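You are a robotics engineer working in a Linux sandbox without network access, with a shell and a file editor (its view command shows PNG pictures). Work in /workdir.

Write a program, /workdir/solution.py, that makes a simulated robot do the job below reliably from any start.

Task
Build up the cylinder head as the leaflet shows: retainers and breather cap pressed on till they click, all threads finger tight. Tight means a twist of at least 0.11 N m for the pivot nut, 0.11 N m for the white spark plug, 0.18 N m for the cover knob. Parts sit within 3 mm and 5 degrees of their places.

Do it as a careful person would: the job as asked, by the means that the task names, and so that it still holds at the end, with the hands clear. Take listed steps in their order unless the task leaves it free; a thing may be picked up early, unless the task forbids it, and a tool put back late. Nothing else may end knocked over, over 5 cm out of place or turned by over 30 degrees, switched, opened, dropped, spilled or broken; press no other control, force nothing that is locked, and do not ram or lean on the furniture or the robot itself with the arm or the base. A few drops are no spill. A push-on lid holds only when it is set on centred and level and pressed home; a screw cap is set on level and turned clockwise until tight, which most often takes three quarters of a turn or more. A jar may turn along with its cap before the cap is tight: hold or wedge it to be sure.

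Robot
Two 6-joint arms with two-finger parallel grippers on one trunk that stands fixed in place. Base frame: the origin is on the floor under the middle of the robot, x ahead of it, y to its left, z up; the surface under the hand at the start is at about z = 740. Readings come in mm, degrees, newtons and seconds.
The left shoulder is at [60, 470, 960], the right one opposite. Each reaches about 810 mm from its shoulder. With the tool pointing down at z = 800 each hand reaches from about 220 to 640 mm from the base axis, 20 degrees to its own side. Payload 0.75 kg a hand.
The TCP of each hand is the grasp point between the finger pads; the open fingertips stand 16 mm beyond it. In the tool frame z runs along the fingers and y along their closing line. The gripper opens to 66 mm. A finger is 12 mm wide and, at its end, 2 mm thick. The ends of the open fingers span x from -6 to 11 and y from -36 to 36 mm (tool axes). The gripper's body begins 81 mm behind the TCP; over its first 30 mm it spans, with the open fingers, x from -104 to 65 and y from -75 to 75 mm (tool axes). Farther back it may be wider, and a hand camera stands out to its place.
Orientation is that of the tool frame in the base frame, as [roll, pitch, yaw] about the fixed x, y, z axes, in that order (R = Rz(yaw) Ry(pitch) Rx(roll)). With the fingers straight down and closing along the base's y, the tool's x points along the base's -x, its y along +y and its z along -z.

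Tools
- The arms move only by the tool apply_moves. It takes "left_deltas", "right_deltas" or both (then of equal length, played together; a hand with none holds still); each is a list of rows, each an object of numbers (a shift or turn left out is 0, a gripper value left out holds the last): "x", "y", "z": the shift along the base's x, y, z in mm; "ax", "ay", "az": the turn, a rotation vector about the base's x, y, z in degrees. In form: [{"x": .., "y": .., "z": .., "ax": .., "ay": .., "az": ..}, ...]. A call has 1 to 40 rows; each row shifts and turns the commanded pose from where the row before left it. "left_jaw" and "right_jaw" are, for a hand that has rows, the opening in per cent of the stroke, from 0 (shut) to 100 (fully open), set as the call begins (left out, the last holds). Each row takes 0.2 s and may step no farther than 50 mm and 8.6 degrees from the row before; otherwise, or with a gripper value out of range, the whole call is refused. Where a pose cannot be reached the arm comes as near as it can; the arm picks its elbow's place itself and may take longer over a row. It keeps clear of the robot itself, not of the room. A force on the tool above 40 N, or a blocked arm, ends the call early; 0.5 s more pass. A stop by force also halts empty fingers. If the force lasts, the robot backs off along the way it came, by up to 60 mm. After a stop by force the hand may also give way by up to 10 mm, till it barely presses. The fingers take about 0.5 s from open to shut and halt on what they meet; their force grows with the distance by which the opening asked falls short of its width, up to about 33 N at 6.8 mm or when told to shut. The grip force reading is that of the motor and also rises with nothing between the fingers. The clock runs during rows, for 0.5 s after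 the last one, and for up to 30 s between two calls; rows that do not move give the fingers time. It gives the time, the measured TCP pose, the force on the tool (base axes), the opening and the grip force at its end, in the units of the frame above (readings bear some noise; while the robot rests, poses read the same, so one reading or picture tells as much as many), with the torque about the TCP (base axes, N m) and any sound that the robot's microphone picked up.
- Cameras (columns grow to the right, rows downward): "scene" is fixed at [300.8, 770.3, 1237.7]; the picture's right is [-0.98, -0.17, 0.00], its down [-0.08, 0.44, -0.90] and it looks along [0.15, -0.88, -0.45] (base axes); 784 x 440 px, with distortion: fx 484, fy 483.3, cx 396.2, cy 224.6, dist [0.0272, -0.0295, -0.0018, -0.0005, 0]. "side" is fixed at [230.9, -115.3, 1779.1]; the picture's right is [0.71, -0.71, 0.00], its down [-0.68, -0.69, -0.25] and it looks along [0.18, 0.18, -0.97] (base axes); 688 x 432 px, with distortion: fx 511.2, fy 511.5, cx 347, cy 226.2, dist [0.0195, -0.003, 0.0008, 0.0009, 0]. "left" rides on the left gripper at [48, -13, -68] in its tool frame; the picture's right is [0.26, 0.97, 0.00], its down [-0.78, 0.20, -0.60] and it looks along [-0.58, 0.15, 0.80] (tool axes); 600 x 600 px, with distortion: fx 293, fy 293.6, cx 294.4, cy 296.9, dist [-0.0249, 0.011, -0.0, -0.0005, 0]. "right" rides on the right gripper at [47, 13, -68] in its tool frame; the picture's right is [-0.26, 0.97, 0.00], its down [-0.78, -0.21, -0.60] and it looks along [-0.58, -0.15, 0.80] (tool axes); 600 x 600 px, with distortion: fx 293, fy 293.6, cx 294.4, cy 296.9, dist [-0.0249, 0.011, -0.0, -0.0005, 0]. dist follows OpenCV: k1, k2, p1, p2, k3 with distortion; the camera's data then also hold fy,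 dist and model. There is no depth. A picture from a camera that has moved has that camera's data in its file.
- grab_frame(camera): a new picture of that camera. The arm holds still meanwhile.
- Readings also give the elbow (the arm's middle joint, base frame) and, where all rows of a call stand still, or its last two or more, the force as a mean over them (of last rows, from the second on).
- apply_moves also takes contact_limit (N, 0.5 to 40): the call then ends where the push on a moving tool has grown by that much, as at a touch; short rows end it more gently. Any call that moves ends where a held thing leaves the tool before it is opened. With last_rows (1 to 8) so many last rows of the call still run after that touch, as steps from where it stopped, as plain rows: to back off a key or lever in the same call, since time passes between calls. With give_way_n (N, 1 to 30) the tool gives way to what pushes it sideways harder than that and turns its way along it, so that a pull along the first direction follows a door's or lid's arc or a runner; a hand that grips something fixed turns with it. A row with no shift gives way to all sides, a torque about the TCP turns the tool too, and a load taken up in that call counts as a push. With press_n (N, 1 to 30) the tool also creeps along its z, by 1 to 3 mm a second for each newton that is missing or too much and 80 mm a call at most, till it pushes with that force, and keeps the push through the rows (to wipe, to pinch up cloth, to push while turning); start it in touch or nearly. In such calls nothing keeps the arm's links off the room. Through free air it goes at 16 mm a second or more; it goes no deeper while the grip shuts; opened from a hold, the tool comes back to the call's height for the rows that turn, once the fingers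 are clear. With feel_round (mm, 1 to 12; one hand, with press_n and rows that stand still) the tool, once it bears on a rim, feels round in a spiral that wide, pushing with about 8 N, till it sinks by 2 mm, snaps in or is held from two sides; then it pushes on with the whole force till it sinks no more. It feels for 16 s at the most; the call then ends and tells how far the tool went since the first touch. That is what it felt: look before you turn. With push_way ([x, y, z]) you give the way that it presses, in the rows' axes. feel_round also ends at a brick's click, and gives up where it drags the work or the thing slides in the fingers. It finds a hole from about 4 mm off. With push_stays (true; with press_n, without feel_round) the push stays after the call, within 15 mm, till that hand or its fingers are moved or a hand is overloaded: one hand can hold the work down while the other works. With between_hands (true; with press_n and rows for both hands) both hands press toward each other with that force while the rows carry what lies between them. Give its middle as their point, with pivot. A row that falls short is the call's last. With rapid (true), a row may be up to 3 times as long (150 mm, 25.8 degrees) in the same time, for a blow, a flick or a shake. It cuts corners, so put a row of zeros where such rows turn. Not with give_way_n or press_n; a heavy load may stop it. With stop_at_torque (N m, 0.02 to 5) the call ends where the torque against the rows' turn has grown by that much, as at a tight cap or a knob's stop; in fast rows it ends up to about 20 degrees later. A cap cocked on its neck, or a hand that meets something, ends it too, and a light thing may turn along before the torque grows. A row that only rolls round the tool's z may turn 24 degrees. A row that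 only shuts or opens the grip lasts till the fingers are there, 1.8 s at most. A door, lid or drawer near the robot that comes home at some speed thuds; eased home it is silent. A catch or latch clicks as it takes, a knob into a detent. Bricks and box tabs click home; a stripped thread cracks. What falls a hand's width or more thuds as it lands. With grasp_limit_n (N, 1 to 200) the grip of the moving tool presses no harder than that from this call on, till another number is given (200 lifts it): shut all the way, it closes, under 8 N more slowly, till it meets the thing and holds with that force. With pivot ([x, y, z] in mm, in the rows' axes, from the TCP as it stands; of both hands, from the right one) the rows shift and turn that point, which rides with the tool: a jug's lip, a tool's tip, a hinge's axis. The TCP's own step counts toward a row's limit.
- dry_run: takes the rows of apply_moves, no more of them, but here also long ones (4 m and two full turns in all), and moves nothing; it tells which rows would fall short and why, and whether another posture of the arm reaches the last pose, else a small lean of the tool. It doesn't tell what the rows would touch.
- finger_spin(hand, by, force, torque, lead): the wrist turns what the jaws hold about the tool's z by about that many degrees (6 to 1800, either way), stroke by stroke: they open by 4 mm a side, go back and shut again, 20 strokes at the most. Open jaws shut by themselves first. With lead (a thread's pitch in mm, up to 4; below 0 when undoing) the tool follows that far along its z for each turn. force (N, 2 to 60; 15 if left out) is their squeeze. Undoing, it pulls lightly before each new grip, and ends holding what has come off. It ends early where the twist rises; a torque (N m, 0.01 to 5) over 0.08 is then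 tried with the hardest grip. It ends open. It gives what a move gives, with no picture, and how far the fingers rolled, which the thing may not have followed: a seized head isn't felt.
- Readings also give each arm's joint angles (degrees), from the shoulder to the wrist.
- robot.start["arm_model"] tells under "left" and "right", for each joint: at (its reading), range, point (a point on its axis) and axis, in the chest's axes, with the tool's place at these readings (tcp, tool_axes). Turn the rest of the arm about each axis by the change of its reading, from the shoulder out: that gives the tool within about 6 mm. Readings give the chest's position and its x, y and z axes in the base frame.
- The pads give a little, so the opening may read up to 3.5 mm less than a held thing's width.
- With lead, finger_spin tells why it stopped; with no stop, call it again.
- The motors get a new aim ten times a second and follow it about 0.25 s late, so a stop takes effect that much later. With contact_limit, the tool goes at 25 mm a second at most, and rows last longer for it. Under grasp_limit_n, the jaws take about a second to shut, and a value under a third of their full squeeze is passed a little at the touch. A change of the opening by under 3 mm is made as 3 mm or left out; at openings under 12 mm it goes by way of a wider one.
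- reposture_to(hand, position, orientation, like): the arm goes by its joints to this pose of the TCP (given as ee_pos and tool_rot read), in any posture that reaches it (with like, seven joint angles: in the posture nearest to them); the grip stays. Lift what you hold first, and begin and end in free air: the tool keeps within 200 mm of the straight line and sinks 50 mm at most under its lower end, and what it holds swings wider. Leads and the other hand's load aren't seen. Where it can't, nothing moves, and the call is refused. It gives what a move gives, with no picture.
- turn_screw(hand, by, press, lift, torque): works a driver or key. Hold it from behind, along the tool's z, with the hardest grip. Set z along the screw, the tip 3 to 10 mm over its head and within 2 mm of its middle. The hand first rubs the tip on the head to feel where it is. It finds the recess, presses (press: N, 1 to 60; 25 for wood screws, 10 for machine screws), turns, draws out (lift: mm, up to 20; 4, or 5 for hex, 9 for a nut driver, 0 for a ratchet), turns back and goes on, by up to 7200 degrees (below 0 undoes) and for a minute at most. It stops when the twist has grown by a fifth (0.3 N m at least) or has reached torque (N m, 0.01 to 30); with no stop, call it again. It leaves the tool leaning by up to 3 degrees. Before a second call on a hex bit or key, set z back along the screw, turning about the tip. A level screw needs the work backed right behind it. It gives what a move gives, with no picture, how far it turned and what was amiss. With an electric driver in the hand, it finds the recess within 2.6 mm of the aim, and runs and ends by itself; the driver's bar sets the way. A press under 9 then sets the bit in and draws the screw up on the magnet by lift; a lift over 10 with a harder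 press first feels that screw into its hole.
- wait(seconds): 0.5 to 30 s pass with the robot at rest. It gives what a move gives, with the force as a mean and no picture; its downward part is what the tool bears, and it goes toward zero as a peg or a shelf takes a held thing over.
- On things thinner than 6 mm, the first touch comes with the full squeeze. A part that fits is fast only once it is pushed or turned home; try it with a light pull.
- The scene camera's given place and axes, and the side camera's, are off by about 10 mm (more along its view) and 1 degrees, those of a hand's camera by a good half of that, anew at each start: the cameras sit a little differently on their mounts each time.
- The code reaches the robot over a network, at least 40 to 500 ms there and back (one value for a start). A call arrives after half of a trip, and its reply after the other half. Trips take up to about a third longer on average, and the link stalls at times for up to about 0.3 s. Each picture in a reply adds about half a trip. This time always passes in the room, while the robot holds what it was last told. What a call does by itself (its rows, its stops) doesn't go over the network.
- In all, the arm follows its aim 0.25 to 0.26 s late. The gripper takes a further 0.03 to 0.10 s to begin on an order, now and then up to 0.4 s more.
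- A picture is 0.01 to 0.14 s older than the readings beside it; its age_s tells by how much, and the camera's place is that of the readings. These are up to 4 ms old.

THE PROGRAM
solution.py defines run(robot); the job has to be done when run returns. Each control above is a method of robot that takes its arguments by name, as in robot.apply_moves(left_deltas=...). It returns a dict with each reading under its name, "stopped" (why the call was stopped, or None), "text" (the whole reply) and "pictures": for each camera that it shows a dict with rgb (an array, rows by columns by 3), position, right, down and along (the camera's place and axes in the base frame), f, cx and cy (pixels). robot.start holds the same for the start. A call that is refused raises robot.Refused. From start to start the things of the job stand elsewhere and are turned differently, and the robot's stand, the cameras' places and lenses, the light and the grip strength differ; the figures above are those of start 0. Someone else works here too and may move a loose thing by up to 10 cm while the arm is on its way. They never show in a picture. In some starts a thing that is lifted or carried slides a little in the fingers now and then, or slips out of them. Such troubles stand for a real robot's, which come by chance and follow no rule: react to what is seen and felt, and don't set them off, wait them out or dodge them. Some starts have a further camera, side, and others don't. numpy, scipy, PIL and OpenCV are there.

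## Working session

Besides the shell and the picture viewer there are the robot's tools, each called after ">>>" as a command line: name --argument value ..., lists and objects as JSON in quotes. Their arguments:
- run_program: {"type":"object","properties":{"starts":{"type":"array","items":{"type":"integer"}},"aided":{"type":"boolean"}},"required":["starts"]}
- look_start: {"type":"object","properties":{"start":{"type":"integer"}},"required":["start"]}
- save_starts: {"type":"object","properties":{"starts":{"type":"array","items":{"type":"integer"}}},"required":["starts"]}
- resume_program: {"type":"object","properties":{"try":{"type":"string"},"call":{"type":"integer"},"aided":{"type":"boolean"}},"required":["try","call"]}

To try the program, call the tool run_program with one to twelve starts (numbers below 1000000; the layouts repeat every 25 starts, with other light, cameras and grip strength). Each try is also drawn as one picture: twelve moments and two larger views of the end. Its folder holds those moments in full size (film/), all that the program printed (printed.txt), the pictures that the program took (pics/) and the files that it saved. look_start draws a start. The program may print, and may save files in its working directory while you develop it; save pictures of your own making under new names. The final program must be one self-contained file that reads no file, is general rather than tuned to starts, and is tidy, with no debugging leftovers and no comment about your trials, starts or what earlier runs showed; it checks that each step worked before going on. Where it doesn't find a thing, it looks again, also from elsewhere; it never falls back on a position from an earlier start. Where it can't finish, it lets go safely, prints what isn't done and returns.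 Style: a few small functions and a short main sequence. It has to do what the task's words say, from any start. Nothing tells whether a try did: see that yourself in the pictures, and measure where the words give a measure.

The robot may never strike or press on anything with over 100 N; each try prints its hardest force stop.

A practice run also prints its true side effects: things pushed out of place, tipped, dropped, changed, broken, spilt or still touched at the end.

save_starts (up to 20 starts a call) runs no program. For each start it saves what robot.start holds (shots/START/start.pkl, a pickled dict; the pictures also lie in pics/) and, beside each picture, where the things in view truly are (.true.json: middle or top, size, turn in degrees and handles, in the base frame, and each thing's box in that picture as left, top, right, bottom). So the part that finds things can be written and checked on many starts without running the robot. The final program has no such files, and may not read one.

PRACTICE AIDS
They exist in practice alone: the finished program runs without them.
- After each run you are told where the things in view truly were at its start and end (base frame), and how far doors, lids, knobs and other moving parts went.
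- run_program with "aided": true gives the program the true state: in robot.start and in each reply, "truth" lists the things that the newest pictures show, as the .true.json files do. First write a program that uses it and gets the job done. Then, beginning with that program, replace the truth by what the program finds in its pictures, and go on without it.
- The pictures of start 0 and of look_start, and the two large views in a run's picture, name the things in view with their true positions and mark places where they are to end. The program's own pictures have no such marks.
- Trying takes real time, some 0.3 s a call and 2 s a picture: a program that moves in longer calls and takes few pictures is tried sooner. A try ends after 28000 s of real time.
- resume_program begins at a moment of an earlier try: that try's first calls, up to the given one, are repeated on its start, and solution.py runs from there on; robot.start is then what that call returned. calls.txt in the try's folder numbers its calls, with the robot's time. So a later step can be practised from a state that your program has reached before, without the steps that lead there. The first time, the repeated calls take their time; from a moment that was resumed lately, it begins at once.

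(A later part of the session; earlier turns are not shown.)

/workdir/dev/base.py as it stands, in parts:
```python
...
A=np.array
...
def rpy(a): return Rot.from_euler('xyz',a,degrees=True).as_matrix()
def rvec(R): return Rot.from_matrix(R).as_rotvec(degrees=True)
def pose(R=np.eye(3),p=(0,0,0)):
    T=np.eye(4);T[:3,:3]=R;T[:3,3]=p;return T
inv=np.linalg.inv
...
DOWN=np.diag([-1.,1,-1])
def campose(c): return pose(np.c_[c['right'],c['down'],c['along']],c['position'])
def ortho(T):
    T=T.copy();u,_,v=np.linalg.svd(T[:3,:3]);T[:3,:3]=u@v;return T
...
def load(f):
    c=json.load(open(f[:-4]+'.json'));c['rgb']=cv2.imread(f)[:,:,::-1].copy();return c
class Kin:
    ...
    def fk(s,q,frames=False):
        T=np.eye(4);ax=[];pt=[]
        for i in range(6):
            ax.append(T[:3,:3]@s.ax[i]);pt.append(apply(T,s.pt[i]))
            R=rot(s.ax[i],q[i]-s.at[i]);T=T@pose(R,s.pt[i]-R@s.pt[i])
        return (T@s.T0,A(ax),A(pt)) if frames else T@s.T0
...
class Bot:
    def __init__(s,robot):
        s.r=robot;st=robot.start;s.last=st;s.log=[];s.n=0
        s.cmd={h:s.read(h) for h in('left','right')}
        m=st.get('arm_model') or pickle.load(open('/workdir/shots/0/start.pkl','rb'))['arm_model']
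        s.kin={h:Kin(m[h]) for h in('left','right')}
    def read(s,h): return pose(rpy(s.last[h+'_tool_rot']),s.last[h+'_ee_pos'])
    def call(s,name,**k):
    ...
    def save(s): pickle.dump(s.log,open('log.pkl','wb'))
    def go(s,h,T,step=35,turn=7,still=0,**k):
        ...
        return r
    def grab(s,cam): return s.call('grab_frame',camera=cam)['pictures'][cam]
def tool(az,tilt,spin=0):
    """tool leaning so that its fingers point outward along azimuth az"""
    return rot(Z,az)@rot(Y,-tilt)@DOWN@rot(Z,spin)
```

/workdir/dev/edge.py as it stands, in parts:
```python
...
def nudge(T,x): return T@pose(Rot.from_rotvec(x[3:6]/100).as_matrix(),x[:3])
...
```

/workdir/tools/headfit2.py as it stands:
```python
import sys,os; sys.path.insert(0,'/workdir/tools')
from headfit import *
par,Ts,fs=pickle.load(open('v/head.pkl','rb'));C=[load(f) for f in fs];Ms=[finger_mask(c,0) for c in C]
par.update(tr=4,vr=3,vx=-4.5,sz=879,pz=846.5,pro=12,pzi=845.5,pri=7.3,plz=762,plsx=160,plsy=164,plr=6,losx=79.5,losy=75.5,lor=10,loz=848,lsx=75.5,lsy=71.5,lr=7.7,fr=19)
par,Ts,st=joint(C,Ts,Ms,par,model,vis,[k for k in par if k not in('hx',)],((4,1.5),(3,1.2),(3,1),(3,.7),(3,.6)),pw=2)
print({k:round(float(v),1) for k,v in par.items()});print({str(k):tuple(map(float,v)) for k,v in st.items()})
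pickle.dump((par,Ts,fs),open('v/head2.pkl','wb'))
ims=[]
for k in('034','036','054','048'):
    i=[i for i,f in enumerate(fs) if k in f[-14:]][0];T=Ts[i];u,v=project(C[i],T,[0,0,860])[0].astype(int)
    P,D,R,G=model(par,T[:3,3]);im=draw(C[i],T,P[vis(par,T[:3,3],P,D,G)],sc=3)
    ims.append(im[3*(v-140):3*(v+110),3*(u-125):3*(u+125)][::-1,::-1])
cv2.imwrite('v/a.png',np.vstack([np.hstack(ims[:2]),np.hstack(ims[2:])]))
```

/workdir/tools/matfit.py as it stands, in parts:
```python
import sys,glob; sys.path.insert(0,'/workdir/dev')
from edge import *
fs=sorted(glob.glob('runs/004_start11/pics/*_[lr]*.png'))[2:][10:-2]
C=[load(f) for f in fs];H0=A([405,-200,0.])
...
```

View /workdir/v/a.png

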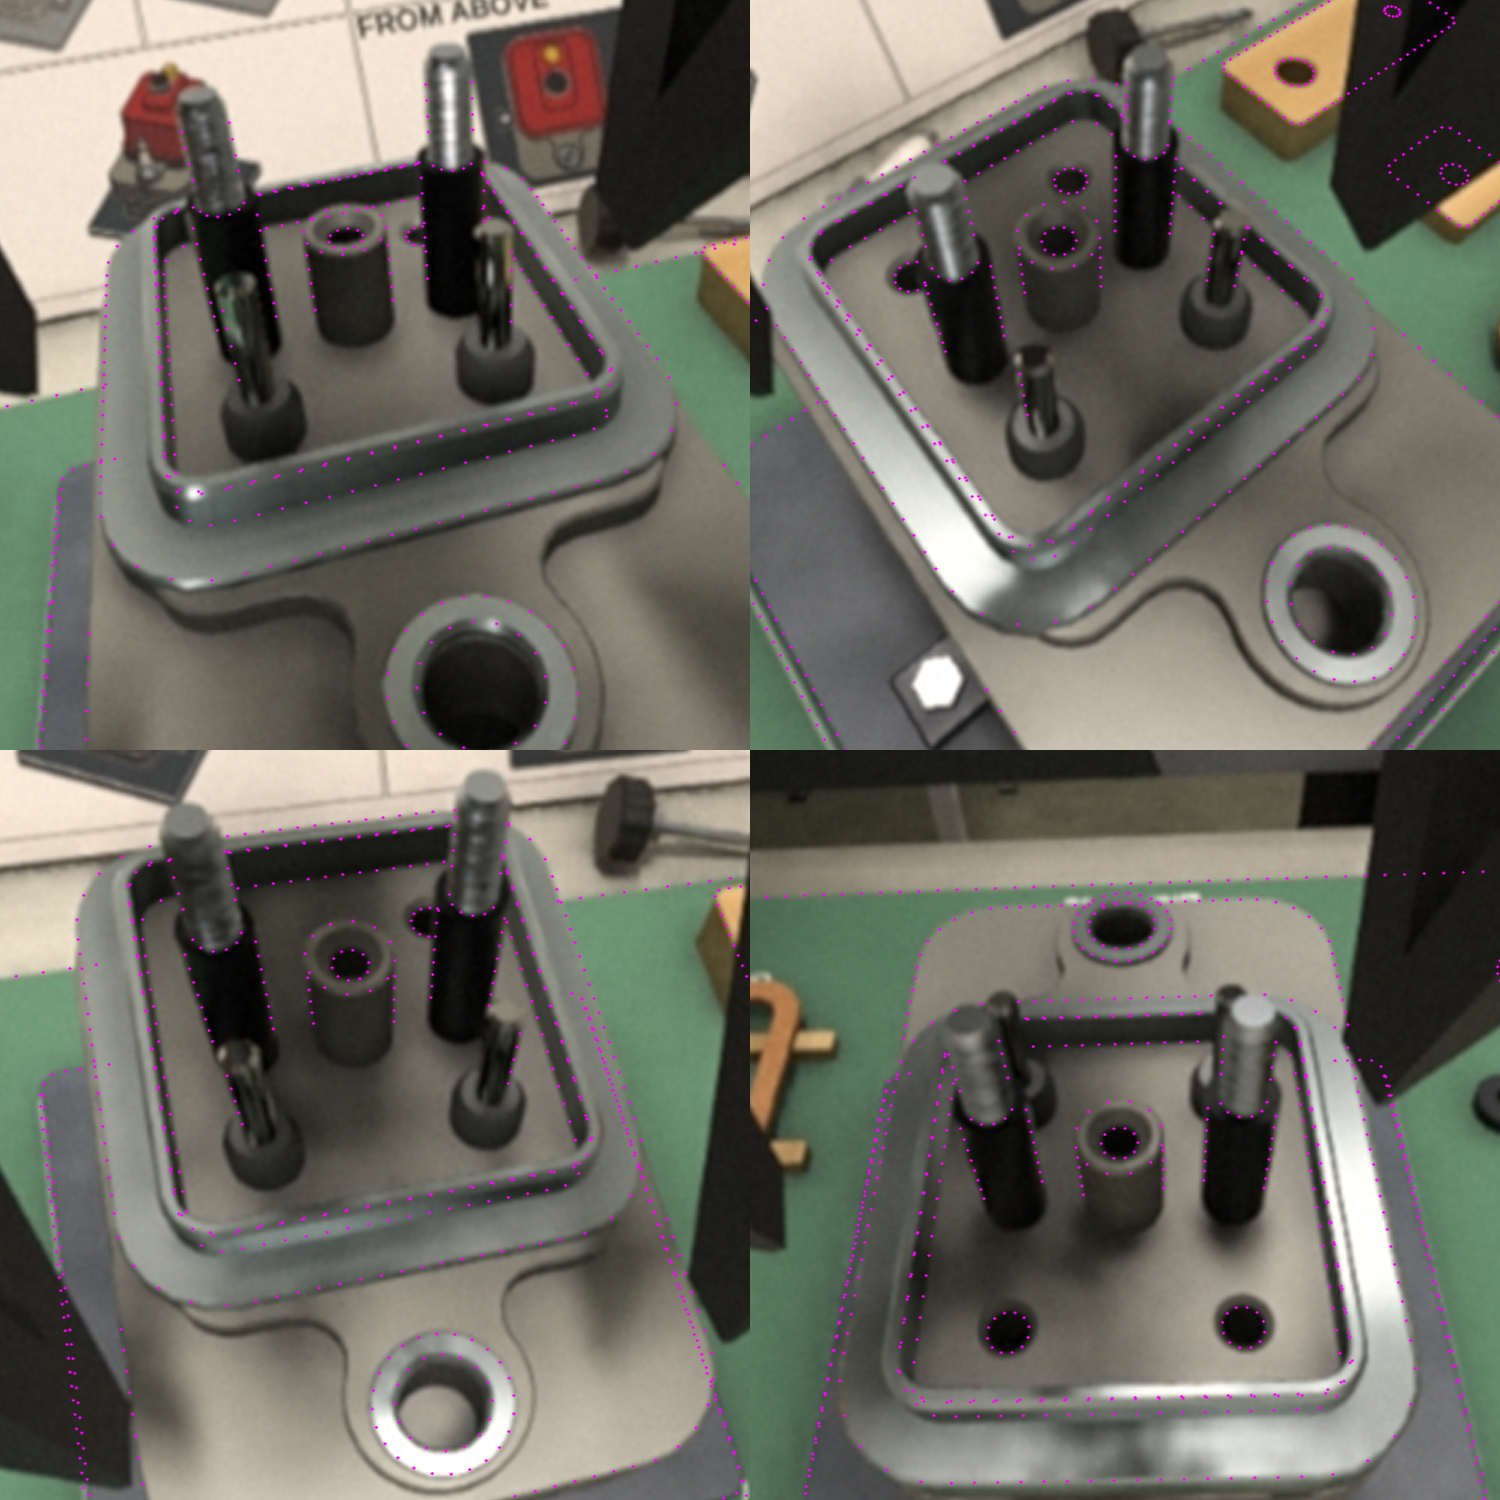

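```bash
cd /workdir
cat > tools/armfit.py <<'E'
import sys,glob; sys.path.insert(0,'/workdir/dev')
from edge import *
from scipy.optimize import least_squares
par,Ts,fs=pickle.load(open('v/head2.pkl','rb'))
L=pickle.load(open('runs/004_start11/log.pkl','rb'));G=[e for e in L if e['name']=='grab_frame']
allf=sorted(glob.glob('runs/004_start11/pics/*_[lr]*.png'))[2:]
st=pickle.load(open('shots/11/start.pkl','rb'))
for h in('right','left'):
    k=Kin(st['arm_model'][h]);D=[]
    for f,T in zip(fs,Ts):
        if h not in f[-10:]: continue
        e=G[allf.index(f)];r=e['last'];c=load(f);q=A(r[h+'_joint angles'])[k.use]
        Tr=pose(rpy(r[h+'_tool_rot']),r[h+'_ee_pos']);prev=L[e['n']-3]['last'] if e['n']>2 else st
        D.append((f,pose(p=[405,-200,0])@T,ortho(campose(c)),q,Tr,q-A(prev[h+'_joint angles'])[k.use]))
    print(h,'cam in tool',A([(inv(d[4])@d[2])[:3,3] for d in D]).round(1)[::3].tolist())
    def res(x,show=False):
        out=[]
        for f,T,Tc,q,Tr,dq in D:
            Tt=k.fk(q+x[6:12])@inv(k.fk(q))@Tc;E=inv(nudge(Tt,x[:6]))@T
            out.append(np.r_[T[:3,:3]@E[:3,3],3*T[:3,:3]@rvec(E[:3,:3])])
            if show:
                _,ax,pt=k.fk(q,True);J=np.r_[np.cross(ax,T[:3,3]-pt).T*np.pi/180,3*ax.T]
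                print(f[-13:-4],q.round(),out[-1].round(1),np.linalg.solve(J.T@J+.05*np.eye(6),J.T@out[-1]).round(1),np.sign(dq).astype(int))
        return np.r_[np.ravel(out),.1*x[:3],.3*x[3:6],.3*x[6:]]
    s=least_squares(res,np.zeros(12),loss='soft_l1');print(s.x.round(2));res(s.x,True)
E
python3 -c "
import numpy as np; np.set_printoptions(suppress=True,linewidth=200); exec(open('tools/armfit.py').read())"
```

```text
right cam in tool [[47.8, 12.0, -67.2], [47.1, 13.0, -67.8], [47.8, 12.2, -67.6], [47.9, 12.5, -67.3], [47.6, 12.1, -67.1], [46.8, 12.6, -66.5], [47.4, 12.2, -67.5]]
[-6.14 -4.81 -5.11 -0.69  0.3   0.61  0.33  0.19 -0.18 -0.56  0.01  0.42]
029_right [38. 16. 95.  0. 70.  3.] [-0.7  0.3 -0.1  0.2 -0.4  0.1] [ 0.1 -0.1  0.2 -0.  -0.2  0.1] [ 1 -1  1  1 -1 -1]
031_right [ 32.  36.  65.  13. 100.  31.] [ 0.1  0.1 -0.2 -0.   0.1 -0.1] [ 0.  0. -0.  0.  0.  0.] [-1  1 -1  1  1  1]
034_right [ 49.  10. 109. -19.  50.  60.] [-0.3  0.7 -0.2 -0.2 -0.3  0. ] [ 0.2  0.  -0.  -0.2  0.   0.3] [ 1 -1  1 -1 -1  1]
036_right [41. 20. 89. -1. 72. 66.] [-0.5  0.6 -0.2 -0.2 -0.4 -0.1] [ 0.1 -0.   0.  -0.1 -0.1  0.2] [-1  1 -1  1  1  1]
038_right [ 40.  26.  80.  -1.  76. 124.] [ 0.5  0.1  0.1 -0.1  0.3 -0. ] [-0.   0.1 -0.2  0.   0.2 -0. ] [-1  1 -1  0  1  1]
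041_right [44. 18. 83. -1. 79. 70.] [-0.1  0.8  0.2 -0.2 -0.2 -0. ] [ 0.1  0.1 -0.2 -0.1  0.1  0.1] [ 1 -1  1  1  1 -1]
044_right [ 34.  18.  92.   1.  72. -61.] [-0.   0.4 -0.2  0.   0.2  0.1] [ 0.   0.1 -0.1  0.1  0.  -0. ] [-1 -1  1  1 -1 -1]
046_right [  34.   23.   83.    1.   76. -122.] [-1.1 -0.2  0.   0.1 -0.3  0.2] [ 0.1 -0.2  0.4 -0.  -0.2 -0. ] [-1  1 -1 -1  1 -1]
048_right [  35.   27.   78.    0.   78. -160.] [-0.9 -0.2  0.3 -0.  -0.2  0.1] [ 0.1 -0.2  0.3 -0.1 -0.1  0. ] [ 1  1 -1 -1  1 -1]
051_right [ 28.   9.  88.   1.  84. -68.] [-0.4  0.6  0.9 -0.2  0.   0.2] [ 0.1 -0.  -0.1 -0.   0.2  0.1] [-1 -1  1  1  1  1]
054_right [37. 24. 88. 12. 84. 34.] [-0.7  0.4 -0.4  0.1 -0.3 -0. ] [ 0.1 -0.1  0.2  0.  -0.2  0.1] [ 1  1 -1  1 -1  1]
056_right [ 58.   5. 119. -23.  48.  72.] [ 0.5  0.8  0.2 -0.1  0.3  0. ] [-0.   0.2 -0.2  0.2  0.1 -0.2] [ 1 -1  1 -1 -1  1]
060_right [ 31. -11. 139.   0.  52.  31.] [-0.2 -0.   0.9  0.2  0.5 -0.2] [-0.1 -0.1 -0.1  0.2  0.3 -0.1] [ 1 -1  1  1 -1  1]
064_right [ 11.  21. 120.   0.  40.  10.] [-0.2 -1.3 -0.8 -0.2 -0.3  0. ] [-0.2  0.   0.2 -0.1 -0.3 -0.1] [-1  1 -1  1  1 -1]
067_right [ -6.   8. 113.   1.  60.  -6.] [-0.8 -1.3  0.5 -0.6 -0.4 -0.3] [-0.2 -0.2  0.2 -0.2 -0.1  0. ] [-1 -1 -1  1  1 -1]
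069_right [ -6.  17. 108.   1.  55.  -7.] [ 0.1 -2.7 -0.2  0.5  0.1  0.1] [-0.4  0.1 -0.1  0.2  0.1 -0.6] [-1  1 -1  0 -1 -1]
074_right [ 19.  16. 109.   0.  55.  18.] [ 0.1 -0.8  0.   0.1 -0.1  0.1] [-0.1 -0.   0.1  0.  -0.  -0.1] [ 1 -1  1 -1 -1  1]
076_right [ 14.  43.  65.   7. 101.  13.] [-0.3 -1.2  0.2  0.4 -0.1 -0.1] [-0.1 -0.2  0.2  0.1 -0.1 -0.2] [-1  1 -1  1  1 -1]
078_right [ -4.  37.  70.  -1. 104.  -4.] [ 0.6 -2.2 -0.5  0.3  0.8 -0. ] [-0.3  0.3 -0.3 -0.1  0.3 -0.3] [-1 -1  1 -1  1 -1]
081_right [ 18.  19. 107.   9.  83.  14.] [-0.8 -0.4 -0.2  0.1 -0.  -0.2] [-0.  -0.1  0.3  0.  -0.1 -0. ] [ 1 -1  1  1 -1  1]
083_right [ 44. -10. 131.  -0.  59.  44.] [ 0.1  1.3  0.2 -0.3  0.4 -0.5] [ 0.2  0.2 -0.2  0.   0.2  0.3] [ 1 -1  1 -1 -1  1]
left cam in tool [[46.7, -13.3, -67.3], [46.5, -13.0, -67.4], [48.0, -13.0, -67.2]]
[ 9.84 -4.84  1.3   0.04 -0.24 -0.55  0.65  0.3   0.25 -1.48 -1.07 -0.61]
/089_left [58. 21. 89.  1. 70. 29.] [-1.4 -0.5 -0.3  0.1 -0.5  0.1] [ 0.2 -0.1  0.1 -0.2 -0.1  0.3] [ 1  1 -1 -1 -1 -1]
/091_left [45. 32. 96.  1. 51. 15.] [-0.3  1.2  0.2 -0.1 -0.1  0.3] [-0.1 -0.2  0.3 -0.  -0.2  0. ] [-1  1  1  1 -1 -1]
/094_left [ 49.  25. 119. -28.  14.  45.] [-0.2  0.8  1.3  0.2  0.3 -0. ] [-0.1 -0.3  0.1  0.5  0.2 -0.6] [ 1 -1  1 -1 -1  1]
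/096_left [57. 52. 58.  1. 70.  7.] [ 0.1  0.2 -0.4  0.1  0.   0.2] [-0.   0.   0.1 -0.  -0.   0. ] [ 1  1 -1  1  1 -1]
/098_left [59. 38. 92. -6. 26. 14.] [ 0.5 -0.7  0.3  0.1 -0.1 -0. ] [ 0.   0.1 -0.3 -0.   0.2  0. ] [ 1 -1  1 -1 -1  1]
/103_left [64. 49. 68.  0. 49.  3.] [ 0.8  0.8 -0.8 -2.5 -0.  -1.3] [-0.2 -0.4  0.9  0.7 -1.2 -1. ] [ 1 -1  1 -1 -1  1]
/105_left [69. 43. 82. -5. 32. 12.] [ 0.2 -1.5 -0.3 -0.1 -0.2 -0.1] [ 0.1  0.2 -0.4 -0.1  0.1  0. ] [ 1 -1  1 -1 -1  1]
/108_left [59. 29. 78.  1. 74.  9.] [-0.1 -0.4  0.5  0.4  0.4  0.2] [ 0.   0.1 -0.3  0.1  0.4  0.1] [-1 -1 -1  1  1 -1]
/110_left [59. 29. 78.  1. 74.  9.] [-0.5 -0.4  0.1  0.4  0.2  0.2] [ 0.1  0.1 -0.1 -0.   0.2  0.2] [ 0  0 -1  1  1  0]
```

```bash
cd /workdir; python3 - <<'E'
import cv2,numpy as np,pickle
L=pickle.load(open('runs/004_start11/log.pkl','rb'));print([e['last']['left_finger_gap'] for e in L[-8:]])
P='runs/004_start11/pics/'
ims=[cv2.imread(P+f+'.png') for f in('108_left','110_left','115_left','067_right')]+[cv2.imread(f'shots/{s}/pics/000_right.png') for s in(2,3)]
ims=[(255*np.clip(m/160.,0,1)**.6).astype(np.uint8) for m in ims]
cv2.imwrite('v/a.png',np.vstack([np.hstack(ims[:3]),np.hstack(ims[3:])]))
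E
```

```text
[66.1, 66.1, 32.9, 32.9, 13.0, 13.0, 0.0, 0.0]
```

View /workdir/v/a.png

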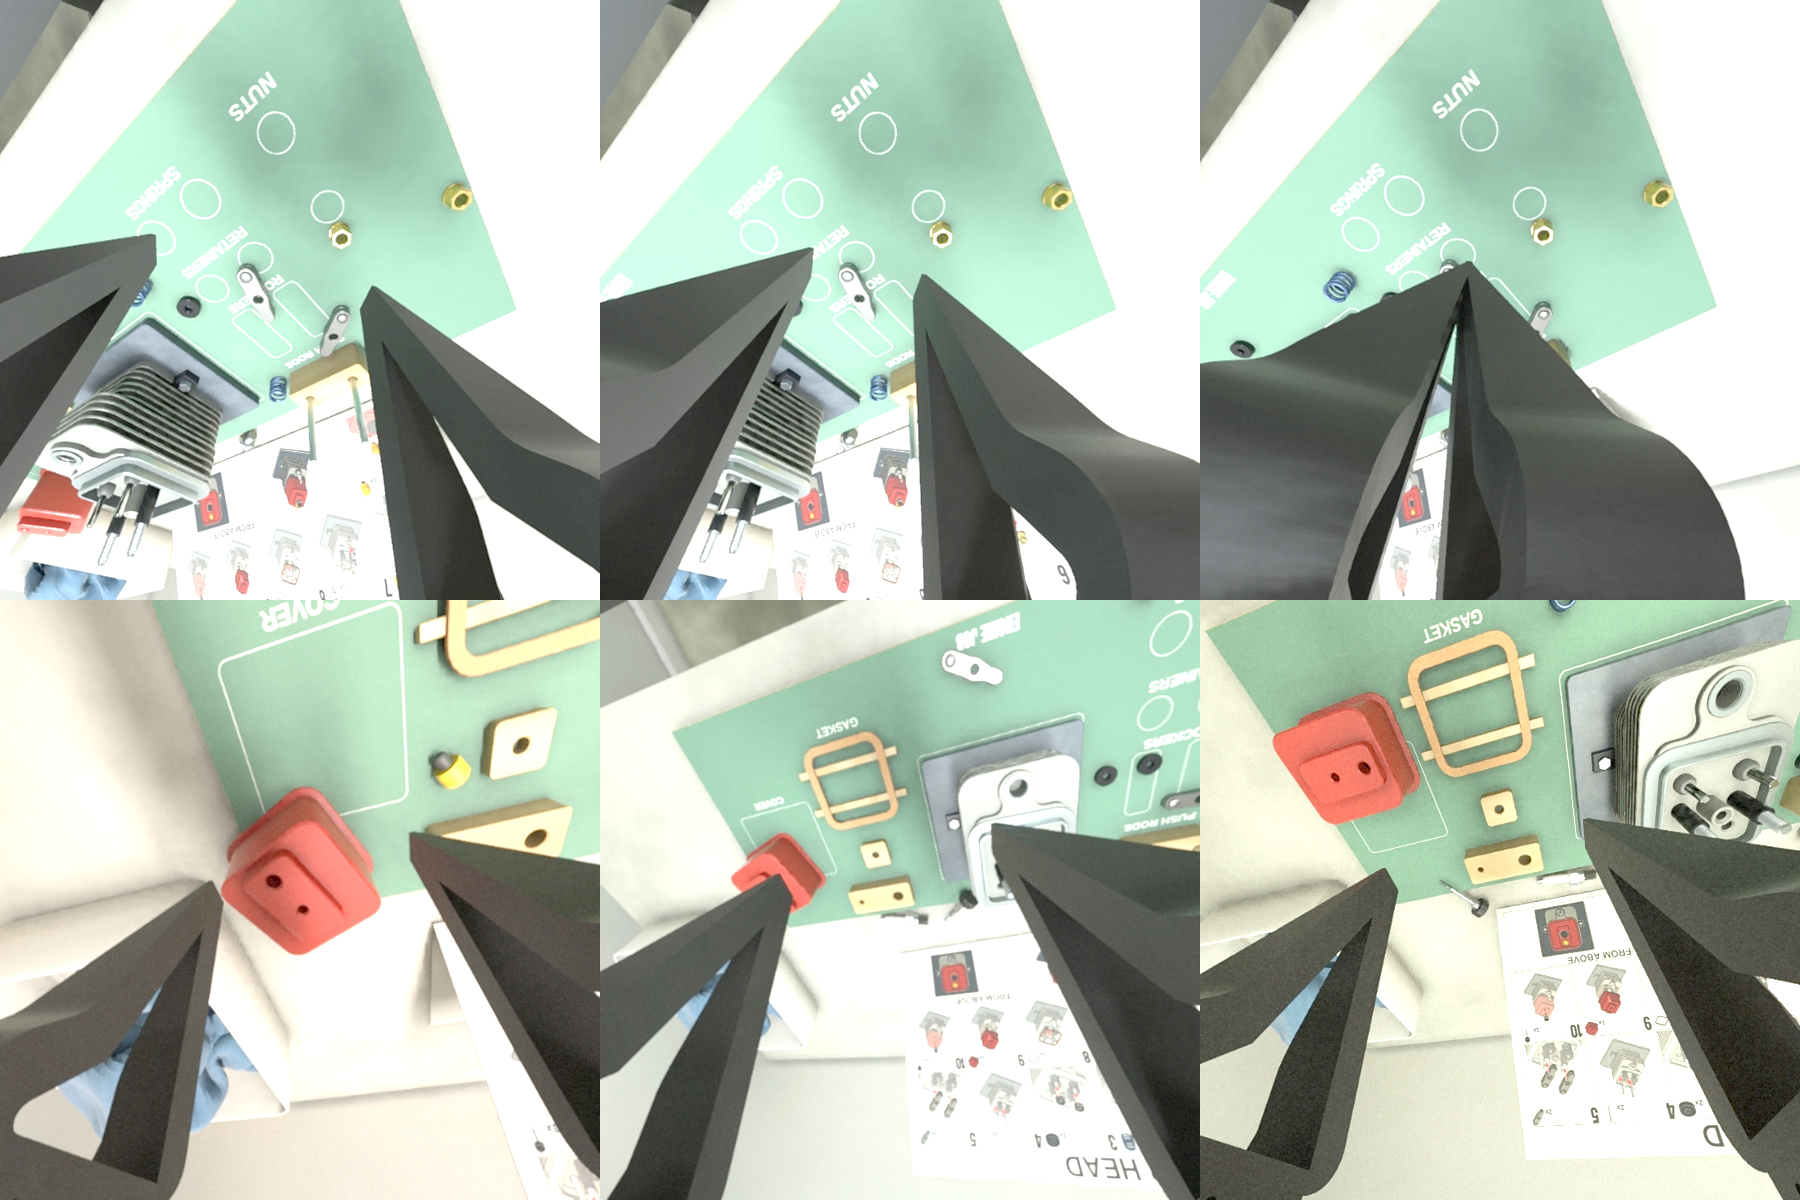

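```bash
cd /workdir; cat > solution.py <<'E'
import sys; sys.path.insert(0,'/workdir/dev')
from base import *
def run(robot):
    b=Bot(robot)
    try: main(b)
    finally: b.save()
def main(b):
    H=A([t for t in b.r.start['truth'] if t['name']=='cylinder head'][0]['centre'])*[1,1,0]
    pickle.dump((H,b.r.start['truth'],b.r.start['arm_model']),open('info.pkl','wb'))
    for h,s in(('left',1),('right',-1)): b.go(h,pose(DOWN,[300,s*400,1020]))
    for h,s in(('left',1),('right',-1)):
        sh=b.kin[h].sh
        def at(x,y,z,tilt,spin,**k):
            p=H+[x,s*y,z];az=np.degrees(np.arctan2(p[1]-sh[1],p[0]-sh[0]))
            if b.go(h,pose(tool(az,tilt,spin+az),p),still=2,**k) is not None: b.grab(h)
        at(-130,280,1000,0,0)
        for sp,jaw in((-70,65),(70,25),(0,100)): at(-100,240,900,0,sp,**{h+'_jaw':jaw})
        at(-100,240,860,30,0,**{h+'_jaw':45})
        at(-100,260,860,55,20*s,**{h+'_jaw':100})
        at(-60,260,900,-20,0)
        at(-130,200,1000,0,40*s)
        at(0,230,980,0,0)
        at(30,130,980,10,60*s)
        at(-10,20,950,15,0)
        at(-10,20,950,0,50*s)
        at(-10,20,950,35,40*s)
        at(-130,60,1000,0,0)
        b.go(h,pose(DOWN,[300,s*400,1020]))
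E
```

```text
(no output)
```

>>> run_program --starts '[1,3,7,13,21,30]' --aided true

```text
start 1: the program ran to its end; ended at 96 s after 50 calls; force stops 0; side effects: none; picture: runs/005_start1/film.png
truly, at the start (base frame, mm): valve spring middle [342.0, -79.0, 761.0], turned -61.0 degrees; push rod middle [535.0, 0.0, 797.0], turned -90.0 degrees; rocker arm middle [480.0, 33.0, 757.0], turned -19.0 degrees; valve spring middle [383.0, 8.0, 761.0], turned 124.0 degrees; push rod middle [535.0, 50.0, 797.0], turned -90.0 degrees; rocker arm middle [574.0, -28.0, 757.0], turned -156.0 degrees; cork gasket middle [380.0, -315.0, 760.0], turned -90.0 degrees; rocker cover middle [503.0, -463.0, 783.0], turned 162.0 degrees; spring retainer middle [348.0, -178.0, 754.0], turned -79.0 degrees; pivot nut middle [416.0, 175.0, 757.0], turned -73.0 degrees; spring retainer middle [472.0, -38.0, 754.0], turned 139.0 degrees; pivot nut middle [360.0, 220.0, 750.0], turned -87.0 degrees; white spark plug middle [514.0, -264.0, 761.0], turned -52.0 degrees; cover knob middle [581.0, -227.0, 755.0], turned -4.0 degrees; breather cap middle [454.0, -262.0, 759.0], turned -102.0 degrees; cylinder head middle [455.0, -150.0, 824.0], turned -90.0 degrees
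truly, at the end (base frame, mm): valve spring middle [342.0, -79.0, 761.0], turned -61.0 degrees; push rod middle [535.0, 0.0, 797.0], turned -90.0 degrees; rocker arm middle [480.0, 33.0, 757.0], turned -19.0 degrees; valve spring middle [383.0, 8.0, 761.0], turned 124.0 degrees; push rod middle [535.0, 50.0, 797.0], turned -90.0 degrees; rocker arm middle [574.0, -28.0, 757.0], turned -156.0 degrees; cork gasket middle [380.0, -315.0, 760.0], turned -90.0 degrees; rocker cover middle [503.0, -463.0, 783.0], turned 162.0 degrees; spring retainer middle [348.0, -178.0, 754.0], turned -79.0 degrees; pivot nut middle [416.0, 175.0, 757.0], turned -73.0 degrees; spring retainer middle [472.0, -38.0, 754.0], turned 139.0 degrees; pivot nut middle [360.0, 220.0, 750.0], turned -87.0 degrees; white spark plug middle [514.0, -264.0, 761.0], turned -52.0 degrees; cover knob middle [581.0, -227.0, 755.0], turned -4.0 degrees; breather cap middle [454.0, -262.0, 759.0], turned -102.0 degrees; cylinder head middle [455.0, -150.0, 824.0], turned -90.0 degrees
STOP None ["left hand out of reach, approached as far as the arm can: row 3 (row 3: the arm can't take that pose from this posture; short by 3.0 mm and 5.0 degrees)"]
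SKIP unreachable left [485. -20. 980.] 651.1143327167696
SKIP unreachable left [ 445. -130.  950.] 686.0441386484232
SKIP unreachable left [ 445. -130.  950.] 737.7838436832295
SKIP unreachable left [ 445. -130.  950.] 617.6467939860752
SKIP unreachable left [ 325.  -90. 1000.] 664.3982239590952
STOP None ["right hand out of reach, approached as far as the arm can: row 2 (row 2: the arm can't take that pose from this posture; short by 4.0 mm and 6.0 degrees)"]

start 3: the program ran to its end; ended at 76 s after 54 calls; force stops 0; side effects: none; picture: runs/005_start3/film.png
truly, at the start (base frame, mm): valve spring middle [290.0, 207.0, 761.0], turned 69.0 degrees; push rod middle [485.0, 250.0, 797.0], turned -90.0 degrees; rocker arm middle [533.0, 294.0, 756.0], turned -118.0 degrees; valve spring middle [275.0, 22.0, 761.0], turned -178.0 degrees; push rod middle [485.0, 300.0, 797.0], turned -90.0 degrees; rocker arm middle [370.0, 252.0, 757.0], turned -163.0 degrees; cork gasket middle [330.0, -65.0, 760.0], turned -90.0 degrees; rocker cover middle [338.0, -186.0, 783.0], turned 1.0 degrees; spring retainer middle [258.0, 97.0, 754.0], turned 1.0 degrees; pivot nut middle [375.0, 358.0, 757.0], turned 21.0 degrees; spring retainer middle [452.0, 244.0, 754.0], turned -170.0 degrees; pivot nut middle [462.0, 412.0, 757.0], turned 70.0 degrees; white spark plug middle [541.0, -4.0, 751.0], turned -5.0 degrees; cover knob middle [536.0, -147.0, 753.0], turned -127.0 degrees; breather cap middle [553.0, 64.0, 749.0], turned -2.0 degrees; cylinder head middle [405.0, 100.0, 824.0], turned -90.0 degrees
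truly, at the end (base frame, mm): valve spring middle [290.0, 207.0, 761.0], turned 69.0 degrees; push rod middle [485.0, 250.0, 797.0], turned -90.0 degrees; rocker arm middle [533.0, 294.0, 756.0], turned -118.0 degrees; valve spring middle [275.0, 22.0, 761.0], turned -178.0 degrees; push rod middle [485.0, 300.0, 797.0], turned -90.0 degrees; rocker arm middle [370.0, 252.0, 757.0], turned -163.0 degrees; cork gasket middle [330.0, -65.0, 760.0], turned -90.0 degrees; rocker cover middle [338.0, -186.0, 783.0], turned 1.0 degrees; spring retainer middle [258.0, 97.0, 754.0], turned 1.0 degrees; pivot nut middle [375.0, 358.0, 757.0], turned 21.0 degrees; spring retainer middle [452.0, 244.0, 754.0], turned -170.0 degrees; pivot nut middle [462.0, 412.0, 757.0], turned 70.0 degrees; white spark plug middle [541.0, -4.0, 751.0], turned -5.0 degrees; cover knob middle [536.0, -147.0, 753.0], turned -127.0 degrees; breather cap middle [553.0, 64.0, 749.0], turned -2.0 degrees; cylinder head middle [405.0, 100.0, 824.0], turned -90.0 degrees
STOP None ["left hand out of reach, approached as far as the arm can: row 3 (row 3: the arm can't take that pose from this posture; short by 2.0 mm and 3.0 degrees)"]
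STOP None ["left hand out of reach, approached as far as the arm can: row 1 (row 1: the arm can't take that pose from this posture; short by 19.0 mm and 6.0 degrees)"]
STOP None ["left hand out of reach, approached as far as the arm can: row 1 (row 1: the arm can't take that pose from this posture; short by 25.0 mm and 7.0 degrees)"]
STOP None ["right hand out of reach, approached as far as the arm can: row 2 (row 2: the arm can't take that pose from this posture; short by 2.0 mm and 3.0 degrees)"]
SKIP unreachable right [395.  80. 950.] 619.9116024456526
SKIP unreachable right [395.  80. 950.] 671.4350303640703
SKIP unreachable right [ 275.   40. 1000.] 603.2619663131433

start 7: the program ran to its end; ended at 79 s after 52 calls; force stops 0; side effects: none; picture: runs/005_start7/film.png
truly, at the start (base frame, mm): valve spring middle [294.0, -28.0, 761.0], turned 38.0 degrees; push rod middle [535.0, 50.0, 797.0], turned -90.0 degrees; rocker arm middle [493.0, 75.0, 757.0], turned 168.0 degrees; valve spring middle [447.0, 46.0, 761.0], turned -151.0 degrees; push rod middle [535.0, 100.0, 797.0], turned -90.0 degrees; rocker arm middle [289.0, 103.0, 757.0], turned -167.0 degrees; cork gasket middle [380.0, -265.0, 760.0], turned -90.0 degrees; rocker cover middle [549.0, -433.0, 782.0], turned -178.0 degrees; spring retainer middle [400.0, 24.0, 754.0], turned 31.0 degrees; pivot nut middle [356.0, 198.0, 757.0], turned -72.0 degrees; spring retainer middle [433.0, 93.0, 754.0], turned -66.0 degrees; pivot nut middle [370.0, 257.0, 757.0], turned 8.0 degrees; white spark plug middle [534.0, -215.0, 761.0], turned 77.0 degrees; cover knob middle [628.0, -143.0, 749.0], turned -146.0 degrees; breather cap middle [603.0, -240.0, 749.0], turned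 -64.0 degrees; cylinder head middle [455.0, -100.0, 824.0], turned -90.0 degrees
truly, at the end (base frame, mm): valve spring middle [294.0, -28.0, 761.0], turned 38.0 degrees; push rod middle [535.0, 50.0, 797.0], turned -90.0 degrees; rocker arm middle [493.0, 75.0, 757.0], turned 168.0 degrees; valve spring middle [447.0, 46.0, 761.0], turned -151.0 degrees; push rod middle [535.0, 100.0, 797.0], turned -90.0 degrees; rocker arm middle [289.0, 103.0, 757.0], turned -167.0 degrees; cork gasket middle [380.0, -265.0, 760.0], turned -90.0 degrees; rocker cover middle [549.0, -433.0, 782.0], turned -178.0 degrees; spring retainer middle [400.0, 24.0, 754.0], turned 31.0 degrees; pivot nut middle [356.0, 198.0, 757.0], turned -72.0 degrees; spring retainer middle [433.0, 93.0, 754.0], turned -66.0 degrees; pivot nut middle [370.0, 257.0, 757.0], turned 8.0 degrees; white spark plug middle [534.0, -215.0, 761.0], turned 77.0 degrees; cover knob middle [628.0, -143.0, 749.0], turned -146.0 degrees; breather cap middle [603.0, -240.0, 749.0], turned -64.0 degrees; cylinder head middle [455.0, -100.0, 824.0], turned -90.0 degrees
STOP None ["left hand out of reach, approached as far as the arm can: row 3 (row 3: the arm can't take that pose from this posture; short by 4.0 mm and 6.0 degrees)"]
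STOP None ["left hand out of reach, approached as far as the arm can: row 1 (row 1: the arm can't take that pose from this posture; short by 7.0 mm and 6.0 degrees)"]
SKIP unreachable left [485.  30. 980.] 616.4515346125371
SKIP unreachable left [445. -80. 950.] 646.1090753029504
SKIP unreachable left [445. -80. 950.] 697.7284572095365
SKIP unreachable left [ 325.  -40. 1000.] 622.8362545645525
STOP None ["right hand out of reach, approached as far as the arm can: row 2 (row 2: the arm can't take that pose from this posture; short by 4.0 mm and 6.0 degrees)"]

start 13: the program ran to its end; ended at 81 s after 56 calls; force stops 0; side effects: none; picture: runs/005_start13/film.png
truly, at the start (base frame, mm): valve spring middle [301.0, 190.0, 761.0], turned -31.0 degrees; push rod middle [535.0, 200.0, 797.0], turned -90.0 degrees; rocker arm middle [319.0, 79.0, 757.0], turned -129.0 degrees; valve spring middle [481.0, 214.0, 761.0], turned -46.0 degrees; push rod middle [535.0, 250.0, 797.0], turned -90.0 degrees; rocker arm middle [459.0, 250.0, 757.0], turned -90.0 degrees; cork gasket middle [380.0, -115.0, 760.0], turned -90.0 degrees; rocker cover middle [393.0, -263.0, 783.0], turned 140.0 degrees; spring retainer middle [572.0, 192.0, 754.0], turned -140.0 degrees; pivot nut middle [353.0, 367.0, 757.0], turned -179.0 degrees; spring retainer middle [412.0, 206.0, 754.0], turned -127.0 degrees; pivot nut middle [419.0, 441.0, 747.0], turned -144.0 degrees; white spark plug middle [607.0, -124.0, 750.0], turned -27.0 degrees; cover knob middle [620.0, 83.0, 749.0], turned -6.0 degrees; breather cap middle [480.0, -165.0, 759.0], turned 167.0 degrees; cylinder head middle [455.0, 50.0, 824.0], turned -90.0 degrees
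truly, at the end (base frame, mm): valve spring middle [301.0, 190.0, 761.0], turned -31.0 degrees; push rod middle [535.0, 200.0, 797.0], turned -90.0 degrees; rocker arm middle [319.0, 79.0, 757.0], turned -129.0 degrees; valve spring middle [481.0, 214.0, 761.0], turned -46.0 degrees; push rod middle [535.0, 250.0, 797.0], turned -90.0 degrees; rocker arm middle [459.0, 250.0, 757.0], turned -90.0 degrees; cork gasket middle [380.0, -115.0, 760.0], turned -90.0 degrees; rocker cover middle [393.0, -263.0, 783.0], turned 140.0 degrees; spring retainer middle [572.0, 192.0, 754.0], turned -140.0 degrees; pivot nut middle [353.0, 367.0, 757.0], turned -179.0 degrees; spring retainer middle [412.0, 206.0, 754.0], turned -127.0 degrees; pivot nut middle [419.0, 441.0, 747.0], turned -144.0 degrees; white spark plug middle [607.0, -124.0, 750.0], turned -27.0 degrees; cover knob middle [620.0, 83.0, 749.0], turned -6.0 degrees; breather cap middle [480.0, -165.0, 759.0], turned 167.0 degrees; cylinder head middle [455.0, 50.0, 824.0], turned -90.0 degrees
STOP None ["left hand out of reach, approached as far as the arm can: row 4 (row 4: the arm can't take that pose from this posture; short by 5.0 mm and 6.0 degrees)"]
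STOP None ["left hand out of reach, approached as far as the arm can: row 1 (row 1: the arm can't take that pose from this posture; short by 22.0 mm and 6.0 degrees)"]
STOP None ["left hand out of reach, approached as far as the arm can: row 1 (row 1: the arm can't take that pose from this posture; short by 25.0 mm and 7.0 degrees)"]
STOP None ["left hand out of reach, approached as far as the arm can: row 1 (row 1: the arm can't take that pose from this posture; short by 25.0 mm and 6.0 degrees)"]
STOP None ["left hand out of reach, approached as far as the arm can: row 1 (row 1: the arm can't take that pose from this posture; short by 35.0 mm and 4.0 degrees)"]
STOP None ["right hand out of reach, approached as far as the arm can: row 3 (row 3: the arm can't take that pose from this posture; short by 4.0 mm and 6.0 degrees)"]
SKIP unreachable right [445.  30. 950.] 607.560795073152
SKIP unreachable right [445.  30. 950.] 659.0333830694769

start 21: the program ran to its end; ended at 78 s after 54 calls; force stops 0; side effects: none; picture: runs/005_start21/film.png
truly, at the start (base frame, mm): valve spring middle [298.0, 88.0, 761.0], turned 150.0 degrees; push rod middle [485.0, 50.0, 797.0], turned -90.0 degrees; rocker arm middle [276.0, -112.0, 757.0], turned -157.0 degrees; valve spring middle [512.0, 111.0, 761.0], turned -86.0 degrees; push rod middle [485.0, 100.0, 797.0], turned -90.0 degrees; rocker arm middle [385.0, 50.0, 757.0], turned -162.0 degrees; cork gasket middle [330.0, -265.0, 760.0], turned -90.0 degrees; rocker cover middle [381.0, -458.0, 783.0], turned -29.0 degrees; spring retainer middle [439.0, 24.0, 754.0], turned 114.0 degrees; pivot nut middle [505.0, 159.0, 757.0], turned -110.0 degrees; spring retainer middle [520.0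, 35.0, 754.0], turned -1.0 degrees; pivot nut middle [362.0, 138.0, 757.0], turned 59.0 degrees; white spark plug middle [426.0, -317.0, 762.0], turned 160.0 degrees; cover knob middle [489.0, -342.0, 759.0], turned -13.0 degrees; breather cap middle [511.0, -212.0, 759.0], turned 155.0 degrees; cylinder head middle [405.0, -100.0, 824.0], turned -90.0 degrees
truly, at the end (base frame, mm): valve spring middle [298.0, 88.0, 761.0], turned 150.0 degrees; push rod middle [485.0, 50.0, 797.0], turned -90.0 degrees; rocker arm middle [276.0, -112.0, 757.0], turned -157.0 degrees; valve spring middle [512.0, 111.0, 761.0], turned -86.0 degrees; push rod middle [485.0, 100.0, 797.0], turned -90.0 degrees; rocker arm middle [385.0, 50.0, 757.0], turned -162.0 degrees; cork gasket middle [330.0, -265.0, 760.0], turned -90.0 degrees; rocker cover middle [381.0, -458.0, 783.0], turned -29.0 degrees; spring retainer middle [439.0, 24.0, 754.0], turned 114.0 degrees; pivot nut middle [505.0, 159.0, 757.0], turned -110.0 degrees; spring retainer middle [520.0, 35.0, 754.0], turned -1.0 degrees; pivot nut middle [362.0, 138.0, 757.0], turned 59.0 degrees; white spark plug middle [426.0, -317.0, 762.0], turned 160.0 degrees; cover knob middle [489.0, -342.0, 759.0], turned -13.0 degrees; breather cap middle [511.0, -212.0, 759.0], turned 155.0 degrees; cylinder head middle [405.0, -100.0, 824.0], turned -90.0 degrees
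STOP None ["left hand out of reach, approached as far as the arm can: row 2 (row 2: the arm can't take that pose from this posture; short by 2.0 mm and 3.0 degrees)"]
STOP None ["left hand out of reach, approached as far as the arm can: row 1 (row 1: the arm can't take that pose from this posture; short by 6.0 mm and 6.0 degrees)"]
SKIP unreachable left [395. -80. 950.] 619.9116024456526
SKIP unreachable left [395. -80. 950.] 671.4350303640703
SKIP unreachable left [ 275.  -40. 1000.] 603.2619663131433
STOP None ["right hand out of reach, approached as far as the arm can: row 2 (row 2: the arm can't take that pose from this posture; short by 3.0 mm and 6.0 degrees)"]

start 30: the program ran to its end; ended at 80 s after 50 calls; force stops 0; side effects: none; picture: runs/005_start30/film.png
truly, at the start (base frame, mm): valve spring middle [294.0, -51.0, 761.0], turned -25.0 degrees; push rod middle [535.0, 0.0, 797.0], turned -90.0 degrees; rocker arm middle [408.0, -35.0, 757.0], turned -64.0 degrees; valve spring middle [407.0, 13.0, 761.0], turned 41.0 degrees; push rod middle [535.0, 50.0, 797.0], turned -90.0 degrees; rocker arm middle [503.0, 31.0, 757.0], turned -169.0 degrees; cork gasket middle [380.0, -315.0, 760.0], turned -90.0 degrees; rocker cover middle [486.0, -468.0, 783.0], turned -97.0 degrees; spring retainer middle [294.0, -180.0, 754.0], turned -38.0 degrees; pivot nut middle [418.0, 123.0, 757.0], turned -176.0 degrees; spring retainer middle [370.0, 69.0, 754.0], turned 6.0 degrees; pivot nut middle [403.0, 156.0, 757.0], turned 140.0 degrees; white spark plug middle [608.0, -311.0, 750.0], turned -25.0 degrees; cover knob middle [570.0, -155.0, 753.0], turned 123.0 degrees; breather cap middle [499.0, -318.0, 759.0], turned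 45.0 degrees; cylinder head middle [455.0, -150.0, 824.0], turned -90.0 degrees
truly, at the end (base frame, mm): valve spring middle [294.0, -51.0, 761.0], turned -25.0 degrees; push rod middle [535.0, 0.0, 797.0], turned -90.0 degrees; rocker arm middle [408.0, -35.0, 757.0], turned -64.0 degrees; valve spring middle [407.0, 13.0, 761.0], turned 41.0 degrees; push rod middle [535.0, 50.0, 797.0], turned -90.0 degrees; rocker arm middle [503.0, 31.0, 757.0], turned -169.0 degrees; cork gasket middle [380.0, -315.0, 760.0], turned -90.0 degrees; rocker cover middle [486.0, -468.0, 783.0], turned -97.0 degrees; spring retainer middle [294.0, -180.0, 754.0], turned -38.0 degrees; pivot nut middle [418.0, 123.0, 757.0], turned -176.0 degrees; spring retainer middle [370.0, 69.0, 754.0], turned 6.0 degrees; pivot nut middle [403.0, 156.0, 757.0], turned 140.0 degrees; white spark plug middle [608.0, -311.0, 750.0], turned -25.0 degrees; cover knob middle [570.0, -155.0, 753.0], turned 123.0 degrees; breather cap middle [499.0, -318.0, 759.0], turned 45.0 degrees; cylinder head middle [455.0, -150.0, 824.0], turned -90.0 degrees
STOP None ["left hand out of reach, approached as far as the arm can: row 3 (row 3: the arm can't take that pose from this posture; short by 4.0 mm and 5.0 degrees)"]
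SKIP unreachable left [485. -20. 980.] 651.1143327167696
SKIP unreachable left [ 445. -130.  950.] 686.0441386484232
SKIP unreachable left [ 445. -130.  950.] 737.7838436832295
SKIP unreachable left [ 445. -130.  950.] 617.6467939860752
SKIP unreachable left [ 325.  -90. 1000.] 664.3982239590952
STOP None ["right hand out of reach, approached as far as the arm can: row 2 (row 2: the arm can't take that pose from this posture; short by 3.0 mm and 6.0 degrees)"]
```

```bash
cd /workdir; ls runs; for d in runs/*; do ls -l --time-style=full-iso $d/solution.py $d/film.png | awk '{print $7,$9}'; done
```

```text
003_start0
004_start11
005_start1
005_start13
005_start21
005_start3
005_start30
005_start7
00:00:00.000000000 runs/003_start0/film.png
22:02:23.738207314 runs/003_start0/solution.py
00:00:00.000000000 runs/004_start11/film.png
22:06:07.458724221 runs/004_start11/solution.py
00:00:00.000000000 runs/005_start1/film.png
22:16:05.499027092 runs/005_start1/solution.py
00:00:00.000000000 runs/005_start13/film.png
22:16:03.878049883 runs/005_start13/solution.py
00:00:00.000000000 runs/005_start21/film.png
22:16:35.615193983 runs/005_start21/solution.py
00:00:00.000000000 runs/005_start3/film.png
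22:16:35.451011066 runs/005_start3/solution.py
00:00:00.000000000 runs/005_start30/film.png
22:16:03.091911191 runs/005_start30/solution.py
00:00:00.000000000 runs/005_start7/film.png
22:16:01.661297757 runs/005_start7/solution.py
```

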